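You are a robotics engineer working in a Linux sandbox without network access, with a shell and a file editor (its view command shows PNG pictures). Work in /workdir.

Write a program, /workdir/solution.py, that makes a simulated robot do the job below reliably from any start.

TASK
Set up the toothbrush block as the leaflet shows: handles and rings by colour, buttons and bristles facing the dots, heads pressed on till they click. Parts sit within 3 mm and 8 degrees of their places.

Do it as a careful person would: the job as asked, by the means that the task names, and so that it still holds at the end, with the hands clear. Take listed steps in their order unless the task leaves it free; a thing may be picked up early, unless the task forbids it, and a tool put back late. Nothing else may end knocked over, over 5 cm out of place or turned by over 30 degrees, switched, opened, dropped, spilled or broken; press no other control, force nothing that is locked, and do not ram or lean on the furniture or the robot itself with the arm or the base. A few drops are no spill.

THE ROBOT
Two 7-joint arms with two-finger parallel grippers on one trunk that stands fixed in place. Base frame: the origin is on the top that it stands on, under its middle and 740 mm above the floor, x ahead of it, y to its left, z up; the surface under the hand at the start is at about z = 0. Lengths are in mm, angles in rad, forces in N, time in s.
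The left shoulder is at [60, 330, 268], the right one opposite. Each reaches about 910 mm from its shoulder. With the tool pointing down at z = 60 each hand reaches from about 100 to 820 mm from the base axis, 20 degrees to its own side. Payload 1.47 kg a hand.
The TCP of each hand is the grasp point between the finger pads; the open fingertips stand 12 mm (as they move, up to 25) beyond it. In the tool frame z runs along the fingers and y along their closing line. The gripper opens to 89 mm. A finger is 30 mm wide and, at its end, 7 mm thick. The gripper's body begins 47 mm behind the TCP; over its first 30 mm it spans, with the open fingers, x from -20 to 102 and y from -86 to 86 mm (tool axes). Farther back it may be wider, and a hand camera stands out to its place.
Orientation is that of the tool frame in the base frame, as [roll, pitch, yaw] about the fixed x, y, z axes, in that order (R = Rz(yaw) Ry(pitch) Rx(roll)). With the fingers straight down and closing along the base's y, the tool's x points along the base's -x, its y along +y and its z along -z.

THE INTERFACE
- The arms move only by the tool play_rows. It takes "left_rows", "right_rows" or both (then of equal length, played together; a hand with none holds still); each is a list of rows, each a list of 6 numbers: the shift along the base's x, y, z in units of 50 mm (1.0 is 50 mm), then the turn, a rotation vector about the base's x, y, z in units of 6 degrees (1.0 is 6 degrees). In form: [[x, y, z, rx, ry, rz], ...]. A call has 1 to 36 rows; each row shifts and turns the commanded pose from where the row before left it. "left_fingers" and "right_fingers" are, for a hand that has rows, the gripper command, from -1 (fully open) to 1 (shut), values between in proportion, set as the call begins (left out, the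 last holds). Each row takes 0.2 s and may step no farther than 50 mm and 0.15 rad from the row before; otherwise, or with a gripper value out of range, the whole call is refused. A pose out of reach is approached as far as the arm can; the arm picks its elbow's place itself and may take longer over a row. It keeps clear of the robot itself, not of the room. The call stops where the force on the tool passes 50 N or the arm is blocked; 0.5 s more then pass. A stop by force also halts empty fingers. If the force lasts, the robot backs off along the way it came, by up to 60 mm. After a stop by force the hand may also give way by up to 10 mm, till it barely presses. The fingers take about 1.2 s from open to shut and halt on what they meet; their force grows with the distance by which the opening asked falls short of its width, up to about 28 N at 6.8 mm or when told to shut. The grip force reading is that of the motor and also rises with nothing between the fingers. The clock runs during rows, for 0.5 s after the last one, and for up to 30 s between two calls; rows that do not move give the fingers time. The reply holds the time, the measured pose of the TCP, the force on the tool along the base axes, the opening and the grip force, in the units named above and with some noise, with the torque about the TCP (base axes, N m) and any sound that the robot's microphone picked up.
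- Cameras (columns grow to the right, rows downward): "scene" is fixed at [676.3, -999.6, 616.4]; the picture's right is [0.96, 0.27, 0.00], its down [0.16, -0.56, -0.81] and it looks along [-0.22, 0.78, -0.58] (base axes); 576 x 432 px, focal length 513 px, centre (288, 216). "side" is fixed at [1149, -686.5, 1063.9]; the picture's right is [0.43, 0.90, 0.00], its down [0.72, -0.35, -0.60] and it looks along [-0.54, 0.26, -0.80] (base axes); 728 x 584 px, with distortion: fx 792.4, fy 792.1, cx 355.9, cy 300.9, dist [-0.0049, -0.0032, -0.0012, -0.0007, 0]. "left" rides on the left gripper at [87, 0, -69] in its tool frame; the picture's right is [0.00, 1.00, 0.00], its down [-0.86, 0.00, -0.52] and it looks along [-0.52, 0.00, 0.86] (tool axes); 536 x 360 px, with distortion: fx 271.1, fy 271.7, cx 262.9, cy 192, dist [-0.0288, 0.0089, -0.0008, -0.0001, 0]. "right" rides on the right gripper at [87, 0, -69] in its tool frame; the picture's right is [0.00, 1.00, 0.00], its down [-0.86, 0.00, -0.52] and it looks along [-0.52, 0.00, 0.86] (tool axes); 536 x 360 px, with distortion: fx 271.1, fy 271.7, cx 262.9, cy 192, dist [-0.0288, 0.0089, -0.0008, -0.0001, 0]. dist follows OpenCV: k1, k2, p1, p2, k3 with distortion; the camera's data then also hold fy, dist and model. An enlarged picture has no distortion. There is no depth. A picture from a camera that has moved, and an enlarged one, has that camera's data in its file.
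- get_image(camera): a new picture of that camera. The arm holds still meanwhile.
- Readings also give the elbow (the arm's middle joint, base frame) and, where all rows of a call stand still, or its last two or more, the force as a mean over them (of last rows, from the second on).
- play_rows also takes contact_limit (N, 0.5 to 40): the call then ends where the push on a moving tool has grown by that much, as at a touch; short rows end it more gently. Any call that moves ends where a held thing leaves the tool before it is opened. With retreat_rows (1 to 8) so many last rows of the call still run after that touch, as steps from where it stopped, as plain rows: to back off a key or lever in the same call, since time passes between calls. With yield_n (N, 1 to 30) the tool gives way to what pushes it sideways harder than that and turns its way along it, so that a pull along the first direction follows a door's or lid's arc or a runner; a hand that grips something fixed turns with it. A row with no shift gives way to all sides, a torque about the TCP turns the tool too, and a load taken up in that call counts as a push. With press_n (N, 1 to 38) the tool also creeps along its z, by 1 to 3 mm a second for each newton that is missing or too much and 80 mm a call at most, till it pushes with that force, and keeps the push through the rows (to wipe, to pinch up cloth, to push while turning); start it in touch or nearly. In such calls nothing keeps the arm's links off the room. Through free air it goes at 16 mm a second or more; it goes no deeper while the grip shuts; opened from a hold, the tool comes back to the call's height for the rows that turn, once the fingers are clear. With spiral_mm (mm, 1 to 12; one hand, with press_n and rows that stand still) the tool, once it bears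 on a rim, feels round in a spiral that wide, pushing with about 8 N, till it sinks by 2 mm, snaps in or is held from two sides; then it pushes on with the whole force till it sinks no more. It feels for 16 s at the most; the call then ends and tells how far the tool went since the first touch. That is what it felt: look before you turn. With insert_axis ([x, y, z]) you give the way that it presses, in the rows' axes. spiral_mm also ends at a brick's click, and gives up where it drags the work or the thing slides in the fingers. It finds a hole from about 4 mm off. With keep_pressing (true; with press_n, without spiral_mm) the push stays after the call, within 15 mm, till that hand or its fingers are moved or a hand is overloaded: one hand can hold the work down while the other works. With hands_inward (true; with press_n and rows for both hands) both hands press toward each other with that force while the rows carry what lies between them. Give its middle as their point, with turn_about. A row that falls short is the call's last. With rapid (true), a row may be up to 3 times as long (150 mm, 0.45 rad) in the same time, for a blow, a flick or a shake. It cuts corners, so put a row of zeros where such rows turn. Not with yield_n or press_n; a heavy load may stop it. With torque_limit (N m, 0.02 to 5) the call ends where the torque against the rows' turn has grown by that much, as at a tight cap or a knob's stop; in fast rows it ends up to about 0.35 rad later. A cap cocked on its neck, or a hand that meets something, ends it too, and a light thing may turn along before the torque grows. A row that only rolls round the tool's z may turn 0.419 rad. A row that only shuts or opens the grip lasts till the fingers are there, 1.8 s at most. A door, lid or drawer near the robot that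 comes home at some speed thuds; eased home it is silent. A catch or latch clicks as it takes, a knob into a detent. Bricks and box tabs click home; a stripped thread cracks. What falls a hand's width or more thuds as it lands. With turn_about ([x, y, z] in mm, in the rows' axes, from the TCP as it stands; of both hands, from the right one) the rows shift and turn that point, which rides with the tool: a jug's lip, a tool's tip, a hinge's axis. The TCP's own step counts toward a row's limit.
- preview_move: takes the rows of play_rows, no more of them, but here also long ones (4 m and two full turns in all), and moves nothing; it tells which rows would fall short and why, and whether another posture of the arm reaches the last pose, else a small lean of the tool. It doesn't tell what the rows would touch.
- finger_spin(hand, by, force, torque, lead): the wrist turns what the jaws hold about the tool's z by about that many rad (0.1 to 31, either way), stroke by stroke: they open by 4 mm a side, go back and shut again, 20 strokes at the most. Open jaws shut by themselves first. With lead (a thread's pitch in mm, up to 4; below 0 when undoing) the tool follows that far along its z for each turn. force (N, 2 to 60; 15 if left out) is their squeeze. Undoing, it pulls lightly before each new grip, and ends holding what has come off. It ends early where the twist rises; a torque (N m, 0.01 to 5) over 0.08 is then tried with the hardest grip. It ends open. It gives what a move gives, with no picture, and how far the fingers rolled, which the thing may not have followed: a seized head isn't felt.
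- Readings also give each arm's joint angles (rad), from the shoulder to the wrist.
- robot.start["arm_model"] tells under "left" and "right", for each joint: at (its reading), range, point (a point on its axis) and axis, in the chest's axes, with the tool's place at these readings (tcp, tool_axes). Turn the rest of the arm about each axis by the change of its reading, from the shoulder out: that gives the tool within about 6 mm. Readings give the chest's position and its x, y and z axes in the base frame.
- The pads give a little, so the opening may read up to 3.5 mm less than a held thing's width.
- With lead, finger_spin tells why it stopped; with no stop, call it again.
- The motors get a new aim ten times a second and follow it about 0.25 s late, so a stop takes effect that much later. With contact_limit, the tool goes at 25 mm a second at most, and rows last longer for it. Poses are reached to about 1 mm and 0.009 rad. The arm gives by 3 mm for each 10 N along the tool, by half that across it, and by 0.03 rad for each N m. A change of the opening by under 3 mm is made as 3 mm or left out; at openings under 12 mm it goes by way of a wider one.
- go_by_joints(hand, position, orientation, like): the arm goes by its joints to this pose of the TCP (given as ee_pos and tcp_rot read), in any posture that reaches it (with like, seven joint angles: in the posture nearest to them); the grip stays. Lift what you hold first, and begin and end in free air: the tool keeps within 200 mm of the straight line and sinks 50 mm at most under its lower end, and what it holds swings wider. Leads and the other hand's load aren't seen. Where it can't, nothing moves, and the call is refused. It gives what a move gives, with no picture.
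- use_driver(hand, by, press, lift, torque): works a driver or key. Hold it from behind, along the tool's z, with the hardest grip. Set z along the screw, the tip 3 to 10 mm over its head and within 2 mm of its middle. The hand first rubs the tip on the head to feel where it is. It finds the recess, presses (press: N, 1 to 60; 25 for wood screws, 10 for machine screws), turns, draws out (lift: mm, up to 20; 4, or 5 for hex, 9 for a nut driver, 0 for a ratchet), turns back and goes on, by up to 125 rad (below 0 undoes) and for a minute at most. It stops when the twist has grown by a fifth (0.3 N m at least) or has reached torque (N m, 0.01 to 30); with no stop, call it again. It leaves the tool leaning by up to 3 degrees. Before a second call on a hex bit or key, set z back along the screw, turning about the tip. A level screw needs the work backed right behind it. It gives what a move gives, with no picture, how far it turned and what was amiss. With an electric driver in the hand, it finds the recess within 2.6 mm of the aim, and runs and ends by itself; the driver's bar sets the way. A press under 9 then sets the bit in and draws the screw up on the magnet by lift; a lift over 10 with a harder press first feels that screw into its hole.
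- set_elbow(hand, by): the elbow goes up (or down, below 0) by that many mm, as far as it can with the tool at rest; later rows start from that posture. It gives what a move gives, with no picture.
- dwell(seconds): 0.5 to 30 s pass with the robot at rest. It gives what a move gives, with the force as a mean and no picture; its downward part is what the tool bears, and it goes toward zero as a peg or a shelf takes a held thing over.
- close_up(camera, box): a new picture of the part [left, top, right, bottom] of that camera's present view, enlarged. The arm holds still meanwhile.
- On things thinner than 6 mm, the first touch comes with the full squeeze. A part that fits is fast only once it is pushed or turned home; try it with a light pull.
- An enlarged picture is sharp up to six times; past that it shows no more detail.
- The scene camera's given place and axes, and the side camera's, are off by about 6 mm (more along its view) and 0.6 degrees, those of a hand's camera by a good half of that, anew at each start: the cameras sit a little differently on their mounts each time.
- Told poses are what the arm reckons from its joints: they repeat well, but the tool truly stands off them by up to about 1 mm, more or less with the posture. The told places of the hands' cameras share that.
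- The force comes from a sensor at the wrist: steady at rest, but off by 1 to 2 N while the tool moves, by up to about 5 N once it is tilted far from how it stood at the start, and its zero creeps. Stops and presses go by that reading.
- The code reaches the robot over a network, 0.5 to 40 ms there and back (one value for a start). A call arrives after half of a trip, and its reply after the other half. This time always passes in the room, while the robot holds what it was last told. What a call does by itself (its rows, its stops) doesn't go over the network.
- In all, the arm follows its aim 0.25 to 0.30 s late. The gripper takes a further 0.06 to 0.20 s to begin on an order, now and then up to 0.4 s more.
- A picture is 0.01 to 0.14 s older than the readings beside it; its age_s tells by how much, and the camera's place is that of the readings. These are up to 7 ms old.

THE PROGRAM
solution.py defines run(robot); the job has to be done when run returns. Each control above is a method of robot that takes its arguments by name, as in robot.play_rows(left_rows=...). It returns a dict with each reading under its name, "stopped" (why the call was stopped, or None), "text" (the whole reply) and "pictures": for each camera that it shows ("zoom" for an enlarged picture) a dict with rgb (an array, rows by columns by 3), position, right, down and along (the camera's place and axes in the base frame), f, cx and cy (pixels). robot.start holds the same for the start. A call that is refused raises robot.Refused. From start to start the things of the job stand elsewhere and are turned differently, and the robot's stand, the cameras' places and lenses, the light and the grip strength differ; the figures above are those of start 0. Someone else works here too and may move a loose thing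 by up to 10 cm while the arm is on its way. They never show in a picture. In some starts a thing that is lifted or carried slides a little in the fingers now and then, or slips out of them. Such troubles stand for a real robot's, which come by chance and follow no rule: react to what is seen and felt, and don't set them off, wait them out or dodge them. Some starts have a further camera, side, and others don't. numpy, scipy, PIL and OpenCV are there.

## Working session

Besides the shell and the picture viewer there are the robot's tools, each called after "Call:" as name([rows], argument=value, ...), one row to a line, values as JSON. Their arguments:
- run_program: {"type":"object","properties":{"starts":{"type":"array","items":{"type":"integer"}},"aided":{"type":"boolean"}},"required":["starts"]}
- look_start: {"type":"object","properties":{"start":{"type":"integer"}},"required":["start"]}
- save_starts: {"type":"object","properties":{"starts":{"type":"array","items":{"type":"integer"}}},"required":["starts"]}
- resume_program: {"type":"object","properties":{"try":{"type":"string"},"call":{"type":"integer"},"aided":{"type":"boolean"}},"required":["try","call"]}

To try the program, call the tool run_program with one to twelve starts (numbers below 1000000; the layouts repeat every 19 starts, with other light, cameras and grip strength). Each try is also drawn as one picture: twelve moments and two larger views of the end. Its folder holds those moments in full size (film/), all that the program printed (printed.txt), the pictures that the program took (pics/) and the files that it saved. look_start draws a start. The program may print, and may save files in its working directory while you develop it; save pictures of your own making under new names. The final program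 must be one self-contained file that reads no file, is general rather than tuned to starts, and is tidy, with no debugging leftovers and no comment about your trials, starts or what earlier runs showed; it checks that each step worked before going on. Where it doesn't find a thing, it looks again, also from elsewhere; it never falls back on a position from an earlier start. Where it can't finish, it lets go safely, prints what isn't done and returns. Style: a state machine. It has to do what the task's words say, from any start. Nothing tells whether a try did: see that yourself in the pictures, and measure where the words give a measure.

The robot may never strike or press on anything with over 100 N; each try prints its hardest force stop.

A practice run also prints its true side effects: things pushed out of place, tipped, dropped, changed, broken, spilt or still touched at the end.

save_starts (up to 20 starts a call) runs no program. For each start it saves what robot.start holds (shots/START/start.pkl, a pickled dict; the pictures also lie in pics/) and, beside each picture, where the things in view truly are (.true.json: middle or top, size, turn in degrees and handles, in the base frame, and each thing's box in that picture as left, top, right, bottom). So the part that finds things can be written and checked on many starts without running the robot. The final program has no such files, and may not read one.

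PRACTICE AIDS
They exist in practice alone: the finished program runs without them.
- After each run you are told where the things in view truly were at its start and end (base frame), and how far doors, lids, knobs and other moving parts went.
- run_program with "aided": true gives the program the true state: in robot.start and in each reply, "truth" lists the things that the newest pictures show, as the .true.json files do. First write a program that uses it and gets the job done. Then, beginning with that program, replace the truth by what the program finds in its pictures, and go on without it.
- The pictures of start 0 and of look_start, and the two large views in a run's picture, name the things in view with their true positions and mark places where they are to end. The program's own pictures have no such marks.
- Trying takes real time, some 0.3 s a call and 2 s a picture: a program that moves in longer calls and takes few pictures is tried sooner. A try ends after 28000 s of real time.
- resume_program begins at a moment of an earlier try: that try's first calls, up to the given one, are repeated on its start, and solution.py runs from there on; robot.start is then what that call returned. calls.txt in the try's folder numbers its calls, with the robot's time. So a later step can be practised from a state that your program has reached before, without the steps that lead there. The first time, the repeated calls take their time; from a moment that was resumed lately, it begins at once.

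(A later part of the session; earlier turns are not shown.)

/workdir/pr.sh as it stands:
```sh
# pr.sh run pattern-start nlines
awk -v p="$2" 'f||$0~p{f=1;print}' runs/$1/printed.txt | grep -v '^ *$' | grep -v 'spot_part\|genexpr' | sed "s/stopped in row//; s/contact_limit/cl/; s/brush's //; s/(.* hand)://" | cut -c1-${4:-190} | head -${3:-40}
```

Call:
run_program(starts=[25,28,37,38,39,40,41,43,44,45], aided=true)

```text
start 25: the program ran to its end; ended at 6618 s after 1855 calls; force stops 0; side effects: none; picture: runs/029_start25/film.png
truly, at the start (base frame, mm): toothbrush block middle [358.0, -178.0, 15.0], turned -51.0 degrees; teal toothbrush handle middle [134.0, -93.0, 79.0], turned -49.0 degrees; teal marker ring middle [397.0, -438.0, 3.0], turned 35.0 degrees; brush cover middle [640.0, -344.0, 18.0], turned 106.0 degrees; pink toothbrush handle middle [129.0, -184.0, 79.0], turned -67.0 degrees; pink marker ring middle [620.0, -433.0, 3.0], turned -25.0 degrees; brush cover middle [485.0, -172.0, 18.0], turned -156.0 degrees; rinsing beaker middle [552.0, -249.0, 43.0], turned -163.0 degrees; mint toothpaste tube middle [207.0, -41.0, 65.0], turned -68.0 degrees; brush head middle [470.0, -385.0, 44.0], turned -75.0 degrees; brush head middle [506.0, -421.0, 44.0], turned -10.0 degrees; leaflet middle [573.0, 19.0, 133.0], turned -34.0 degrees
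truly, at the end (base frame, mm): toothbrush block middle [358.0, -178.0, 15.0], turned -51.0 degrees; teal toothbrush handle middle [297.0, -101.0, 86.0], turned -51.0 degrees; teal marker ring middle [296.0, -101.0, 142.0], turned 20.0 degrees; brush cover middle [640.0, -344.0, 18.0], turned 106.0 degrees; pink toothbrush handle middle [335.0, -150.0, 86.0], turned -57.0 degrees; pink marker ring middle [336.0, -150.0, 142.0], turned -50.0 degrees; brush cover middle [542.0, -175.0, 18.0], turned -175.0 degrees; rinsing beaker middle [552.0, -249.0, 43.0], turned -163.0 degrees; mint toothpaste tube middle [207.0, -41.0, 65.0], turned -68.0 degrees; brush head middle [334.0, -150.0, 179.0], turned -59.0 degrees; brush head middle [296.0, -101.0, 179.0], turned -53.0 degrees

start 28: the program ran to its end; ended at 1255 s after 671 calls; force stops 0; side effects: none; picture: runs/029_start28/film.png
truly, at the start (base frame, mm): toothbrush block middle [375.0, 230.0, 15.0], turned 54.0 degrees; teal toothbrush handle middle [529.0, 337.0, 79.0], turned -73.0 degrees; teal marker ring middle [100.0, 176.0, 3.0], turned 20.0 degrees; brush cover middle [248.0, 39.0, 18.0], turned 9.0 degrees; pink toothbrush handle middle [587.0, 290.0, 79.0], turned -180.0 degrees; pink marker ring middle [175.0, -58.0, 3.0], turned 104.0 degrees; brush cover middle [34.0, 141.0, 18.0], turned 110.0 degrees; rinsing beaker middle [243.0, -134.0, 43.0], turned -6.0 degrees; mint toothpaste tube middle [687.0, 354.0, 65.0], turned 71.0 degrees; brush head middle [180.0, 96.0, 44.0], turned -165.0 degrees; brush head middle [144.0, 60.0, 44.0], turned -100.0 degrees; leaflet middle [629.0, 35.0, 133.0], turned -141.0 degrees
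truly, at the end (base frame, mm): toothbrush block middle [375.0, 230.0, 15.0], turned 54.0 degrees; teal toothbrush handle middle [316.0, 152.0, 86.0], turned 54.0 degrees; teal marker ring middle [316.0, 152.0, 142.0], turned 109.0 degrees; brush cover middle [354.0, 200.0, 198.0], turned 96.0 degrees; pink toothbrush handle middle [353.0, 201.0, 86.0], turned 55.0 degrees; pink marker ring middle [353.0, 200.0, 142.0], turned 169.0 degrees; brush cover middle [316.0, 152.0, 199.0], turned 45.0 degrees; rinsing beaker middle [427.0, 301.0, 50.0], turned 116.0 degrees; mint toothpaste tube middle [387.0, 248.0, 72.0], turned -127.0 degrees; brush head middle [354.0, 200.0, 179.0], turned 56.0 degrees; brush head middle [317.0, 151.0, 179.0], turned 54.0 degrees; leaflet middle [629.0, 35.0, 133.0], turned -141.0 degrees

start 37: the program ran to its end; ended at 1285 s after 765 calls; force stops 0; side effects: none; picture: runs/029_start37/film.png
truly, at the start (base frame, mm): toothbrush block middle [290.0, -219.0, 15.0], turned 4.0 degrees; teal toothbrush handle middle [259.0, 21.0, 79.0], turned -6.0 degrees; teal marker ring middle [556.0, -318.0, 3.0], turned -80.0 degrees; brush cover middle [424.0, -503.0, 18.0], turned 169.0 degrees; pink toothbrush handle middle [87.0, -134.0, 79.0], turned -46.0 degrees; pink marker ring middle [655.0, -511.0, 3.0], turned -124.0 degrees; brush cover middle [689.0, -318.0, 18.0], turned 107.0 degrees; rinsing beaker middle [486.0, -609.0, 43.0], turned -170.0 degrees; mint toothpaste tube middle [126.0, 23.0, 65.0], turned 143.0 degrees; brush head middle [434.0, -350.0, 44.0], turned -75.0 degrees; brush head middle [470.0, -386.0, 44.0], turned -10.0 degrees; leaflet middle [552.0, -84.0, 133.0], turned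 -44.0 degrees
truly, at the end (base frame, mm): toothbrush block middle [290.0, -219.0, 15.0], turned 4.0 degrees; teal toothbrush handle middle [193.0, -226.0, 86.0], turned 7.0 degrees; teal marker ring middle [193.0, -226.0, 142.0], turned -32.0 degrees; brush cover middle [193.0, -226.0, 199.0], turned -131.0 degrees; pink toothbrush handle middle [254.0, -221.0, 86.0], turned 4.0 degrees; pink marker ring middle [254.0, -221.0, 142.0], turned -79.0 degrees; brush cover middle [254.0, -221.0, 198.0], turned 162.0 degrees; rinsing beaker middle [377.0, -212.0, 50.0], turned -127.0 degrees; mint toothpaste tube middle [311.0, -217.0, 72.0], turned 5.0 degrees; brush head middle [254.0, -222.0, 179.0], turned 5.0 degrees; brush head middle [193.0, -226.0, 179.0], turned 3.0 degrees; leaflet middle [552.0, -84.0, 133.0], turned -44.0 degrees

start 38: the program ran to its end; ended at 1012 s after 553 calls; force stops 0; side effects: none; picture: runs/029_start38/film.png
truly, at the start (base frame, mm): toothbrush block middle [425.0, -259.0, 15.0], turned -46.0 degrees; teal toothbrush handle middle [275.0, -232.0, 79.0], turned -19.0 degrees; teal marker ring middle [673.0, -488.0, 3.0], turned -168.0 degrees; brush cover middle [617.0, -299.0, 18.0], turned -72.0 degrees; pink toothbrush handle middle [178.0, -194.0, 79.0], turned -92.0 degrees; pink marker ring middle [703.0, -529.0, 3.0], turned 134.0 degrees; brush cover middle [749.0, -458.0, 18.0], turned 25.0 degrees; rinsing beaker middle [318.0, -379.0, 43.0], turned -4.0 degrees; mint toothpaste tube middle [442.0, -113.0, 65.0], turned -166.0 degrees; brush head middle [505.0, -421.0, 44.0], turned -75.0 degrees; brush head middle [541.0, -457.0, 44.0], turned -10.0 degrees; leaflet middle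 [599.0, -25.0, 133.0], turned -46.0 degrees
truly, at the end (base frame, mm): toothbrush block middle [425.0, -259.0, 15.0], turned -46.0 degrees; teal toothbrush handle middle [358.0, -189.0, 86.0], turned -47.0 degrees; teal marker ring middle [358.0, -189.0, 142.0], turned -98.0 degrees; brush cover middle [401.0, -233.0, 198.0], turned -96.0 degrees; pink toothbrush handle middle [400.0, -233.0, 86.0], turned -43.0 degrees; pink marker ring middle [400.0, -233.0, 142.0], turned 172.0 degrees; brush cover middle [358.0, -188.0, 198.0], turned 25.0 degrees; rinsing beaker middle [487.0, -322.0, 50.0], turned -41.0 degrees; mint toothpaste tube middle [440.0, -274.0, 72.0], turned 135.0 degrees; brush head middle [400.0, -234.0, 179.0], turned -45.0 degrees; brush head middle [357.0, -189.0, 179.0], turned -49.0 degrees; leaflet middle [599.0, -25.0, 133.0], turned -46.0 degrees

start 39: the program ran to its end; ended at 1268 s after 694 calls; force stops 0; side effects: none; picture: runs/029_start39/film.png
truly, at the start (base frame, mm): toothbrush block middle [262.0, 82.0, 15.0], turned -129.0 degrees; teal toothbrush handle middle [165.0, 242.0, 79.0], turned -33.0 degrees; teal marker ring middle [83.0, -179.0, 3.0], turned -155.0 degrees; brush cover middle [390.0, -181.0, 18.0], turned -14.0 degrees; pink toothbrush handle middle [308.0, 378.0, 79.0], turned -91.0 degrees; pink marker ring middle [143.0, -188.0, 3.0], turned 36.0 degrees; brush cover middle [243.0, -425.0, 18.0], turned -105.0 degrees; rinsing beaker middle [310.0, -330.0, 43.0], turned -100.0 degrees; mint toothpaste tube middle [259.0, 316.0, 65.0], turned 90.0 degrees; brush head middle [209.0, -155.0, 44.0], turned -120.0 degrees; brush head middle [209.0, -206.0, 44.0], turned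 -55.0 degrees; leaflet middle [558.0, 59.0, 133.0], turned -92.0 degrees
truly, at the end (base frame, mm): toothbrush block middle [262.0, 82.0, 15.0], turned -129.0 degrees; teal toothbrush handle middle [324.0, 159.0, 86.0], turned -130.0 degrees; teal marker ring middle [324.0, 159.0, 142.0], turned 118.0 degrees; brush cover middle [325.0, 158.0, 198.0], turned -10.0 degrees; pink toothbrush handle middle [284.0, 111.0, 86.0], turned -129.0 degrees; pink marker ring middle [284.0, 111.0, 142.0], turned -21.0 degrees; brush cover middle [285.0, 110.0, 200.0], turned 16.0 degrees; rinsing beaker middle [207.0, 14.0, 50.0], turned 88.0 degrees; mint toothpaste tube middle [248.0, 66.0, 72.0], turned 52.0 degrees; brush head middle [324.0, 159.0, 179.0], turned -130.0 degrees; brush head middle [284.0, 111.0, 180.0], turned -130.0 degrees; leaflet middle [558.0, 59.0, 133.0], turned -92.0 degrees

start 40: the program ran to its end; ended at 1015 s after 582 calls; force stops 0; side effects: none; picture: runs/029_start40/film.png
truly, at the start (base frame, mm): toothbrush block middle [343.0, -192.0, 15.0], turned -180.0 degrees; teal toothbrush handle middle [98.0, -128.0, 79.0], turned -3.0 degrees; teal marker ring middle [533.0, -468.0, 13.0], turned 27.0 degrees; brush cover middle [570.0, -228.0, 18.0], turned 7.0 degrees; pink toothbrush handle middle [109.0, 20.0, 79.0], turned -82.0 degrees; pink marker ring middle [564.0, -369.0, 3.0], turned -98.0 degrees; brush cover middle [477.0, -497.0, 18.0], turned -110.0 degrees; rinsing beaker middle [321.0, -454.0, 43.0], turned -107.0 degrees; mint toothpaste tube middle [188.0, -105.0, 65.0], turned 91.0 degrees; brush head middle [434.0, -350.0, 44.0], turned -75.0 degrees; brush head middle [470.0,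 -386.0, 44.0], turned -10.0 degrees; leaflet middle [577.0, 20.0, 133.0], turned -54.0 degrees
truly, at the end (base frame, mm): toothbrush block middle [343.0, -192.0, 15.0], turned -180.0 degrees; teal toothbrush handle middle [442.0, -191.0, 86.0], turned 180.0 degrees; teal marker ring middle [442.0, -191.0, 142.0], turned -4.0 degrees; brush cover middle [379.0, -193.0, 198.0], turned 37.0 degrees; pink toothbrush handle middle [380.0, -193.0, 86.0], turned -176.0 degrees; pink marker ring middle [380.0, -193.0, 142.0], turned -97.0 degrees; brush cover middle [442.0, -191.0, 199.0], turned -44.0 degrees; rinsing beaker middle [255.0, -193.0, 50.0], turned 82.0 degrees; mint toothpaste tube middle [322.0, -193.0, 72.0], turned -180.0 degrees; brush head middle [380.0, -192.0, 179.0], turned -180.0 degrees; brush head middle [442.0, -191.0, 179.0], turned -180.0 degrees; leaflet middle [577.0, 20.0, 133.0], turned -54.0 degrees

start 41: the program ran to its end; ended at 1563 s after 918 calls; force stops 0; side effects: none; picture: runs/029_start41/film.png
truly, at the start (base frame, mm): toothbrush block middle [319.0, 182.0, 15.0], turned -112.0 degrees; teal toothbrush handle middle [193.0, 241.0, 79.0], turned -64.0 degrees; teal marker ring middle [90.0, -165.0, 3.0], turned -118.0 degrees; brush cover middle [436.0, -113.0, 18.0], turned -118.0 degrees; pink toothbrush handle middle [227.0, 396.0, 79.0], turned -112.0 degrees; pink marker ring middle [100.0, -214.0, 3.0], turned 7.0 degrees; brush cover middle [322.0, -311.0, 18.0], turned 176.0 degrees; rinsing beaker middle [157.0, 43.0, 43.0], turned 35.0 degrees; mint toothpaste tube middle [241.0, 455.0, 65.0], turned -104.0 degrees; brush head middle [209.0, -55.0, 44.0], turned -120.0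 degrees; brush head middle [209.0, -105.0, 44.0], turned -55.0 degrees; leaflet middle [554.0, 268.0, 133.0], turned -88.0 degrees
truly, at the end (base frame, mm): toothbrush block middle [319.0, 182.0, 15.0], turned -112.0 degrees; teal toothbrush handle middle [357.0, 274.0, 86.0], turned -113.0 degrees; teal marker ring middle [356.0, 274.0, 142.0], turned -160.0 degrees; brush cover middle [357.0, 273.0, 198.0], turned -45.0 degrees; pink toothbrush handle middle [333.0, 215.0, 86.0], turned -112.0 degrees; pink marker ring middle [333.0, 215.0, 142.0], turned -77.0 degrees; brush cover middle [322.0, -311.0, 18.0], turned 176.0 degrees; rinsing beaker middle [157.0, 43.0, 43.0], turned 35.0 degrees; mint toothpaste tube middle [241.0, 456.0, 65.0], turned -99.0 degrees; brush head middle [332.0, 215.0, 179.0], turned -112.0 degrees; brush head middle [356.0, 274.0, 179.0], turned -113.0 degrees; leaflet middle [554.0, 268.0, 133.0], turned -88.0 degrees

start 43: the program ran to its end; ended at 3766 s after 1164 calls; force stops 0; side effects: none; picture: runs/029_start43/film.png
truly, at the start (base frame, mm): toothbrush block middle [301.0, -307.0, 15.0], turned 40.0 degrees; teal toothbrush handle middle [159.0, -174.0, 79.0], turned 15.0 degrees; teal marker ring middle [552.0, -552.0, 13.0], turned -130.0 degrees; brush cover middle [337.0, -413.0, 18.0], turned 97.0 degrees; pink toothbrush handle middle [95.0, -132.0, 79.0], turned -83.0 degrees; pink marker ring middle [412.0, -684.0, 3.0], turned 116.0 degrees; brush cover middle [698.0, -366.0, 18.0], turned 32.0 degrees; rinsing beaker middle [577.0, -690.0, 43.0], turned 63.0 degrees; mint toothpaste tube middle [261.0, -92.0, 65.0], turned -59.0 degrees; brush head middle [469.0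, -456.0, 44.0], turned -75.0 degrees; brush head middle [505.0, -492.0, 44.0], turned -10.0 degrees; leaflet middle [532.0, -91.0, 133.0], turned -62.0 degrees
truly, at the end (base frame, mm): toothbrush block middle [301.0, -307.0, 15.0], turned 40.0 degrees; teal toothbrush handle middle [225.0, -370.0, 86.0], turned 35.0 degrees; teal marker ring middle [226.0, -369.0, 142.0], turned -84.0 degrees; brush cover middle [228.0, -374.0, 198.0], turned 171.0 degrees; pink toothbrush handle middle [273.0, -330.0, 86.0], turned 38.0 degrees; pink marker ring middle [273.0, -330.0, 142.0], turned 169.0 degrees; brush cover middle [276.0, -335.0, 198.0], turned 152.0 degrees; rinsing beaker middle [369.0, -251.0, 50.0], turned 133.0 degrees; mint toothpaste tube middle [318.0, -293.0, 72.0], turned -141.0 degrees; brush head middle [273.0, -331.0, 179.0], turned 37.0 degrees; brush head middle [226.0, -370.0, 179.0], turned 36.0 degrees

start 44: the program ran to its end; ended at 1434 s after 771 calls; force stops 0; side effects: none; picture: runs/029_start44/film.png
truly, at the start (base frame, mm): toothbrush block middle [358.0, -178.0, 15.0], turned -51.0 degrees; teal toothbrush handle middle [134.0, -93.0, 79.0], turned -49.0 degrees; teal marker ring middle [396.0, -438.0, 3.0], turned 35.0 degrees; brush cover middle [640.0, -344.0, 18.0], turned 106.0 degrees; pink toothbrush handle middle [129.0, -184.0, 79.0], turned -67.0 degrees; pink marker ring middle [620.0, -433.0, 3.0], turned -25.0 degrees; brush cover middle [485.0, -172.0, 18.0], turned -156.0 degrees; rinsing beaker middle [552.0, -249.0, 43.0], turned -163.0 degrees; mint toothpaste tube middle [207.0, -41.0, 65.0], turned -68.0 degrees; brush head middle [469.0, -386.0, 44.0], turned -75.0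 degrees; brush head middle [505.0, -422.0, 44.0], turned -10.0 degrees; leaflet middle [573.0, 19.0, 133.0], turned -34.0 degrees
truly, at the end (base frame, mm): toothbrush block middle [358.0, -178.0, 15.0], turned -51.0 degrees; teal toothbrush handle middle [296.0, -101.0, 86.0], turned -51.0 degrees; teal marker ring middle [296.0, -101.0, 142.0], turned 85.0 degrees; brush cover middle [336.0, -149.0, 198.0], turned 74.0 degrees; pink toothbrush handle middle [335.0, -150.0, 86.0], turned -52.0 degrees; pink marker ring middle [336.0, -150.0, 142.0], turned 122.0 degrees; brush cover middle [297.0, -101.0, 198.0], turned -56.0 degrees; rinsing beaker middle [413.0, -247.0, 50.0], turned 136.0 degrees; mint toothpaste tube middle [370.0, -195.0, 72.0], turned 129.0 degrees; brush head middle [296.0, -102.0, 179.0], turned -50.0 degrees; brush head middle [334.0, -150.0, 179.0], turned -51.0 degrees; leaflet middle [573.0, 19.0, 133.0], turned -34.0 degrees

start 45: the simulator could not run this start; take another
```

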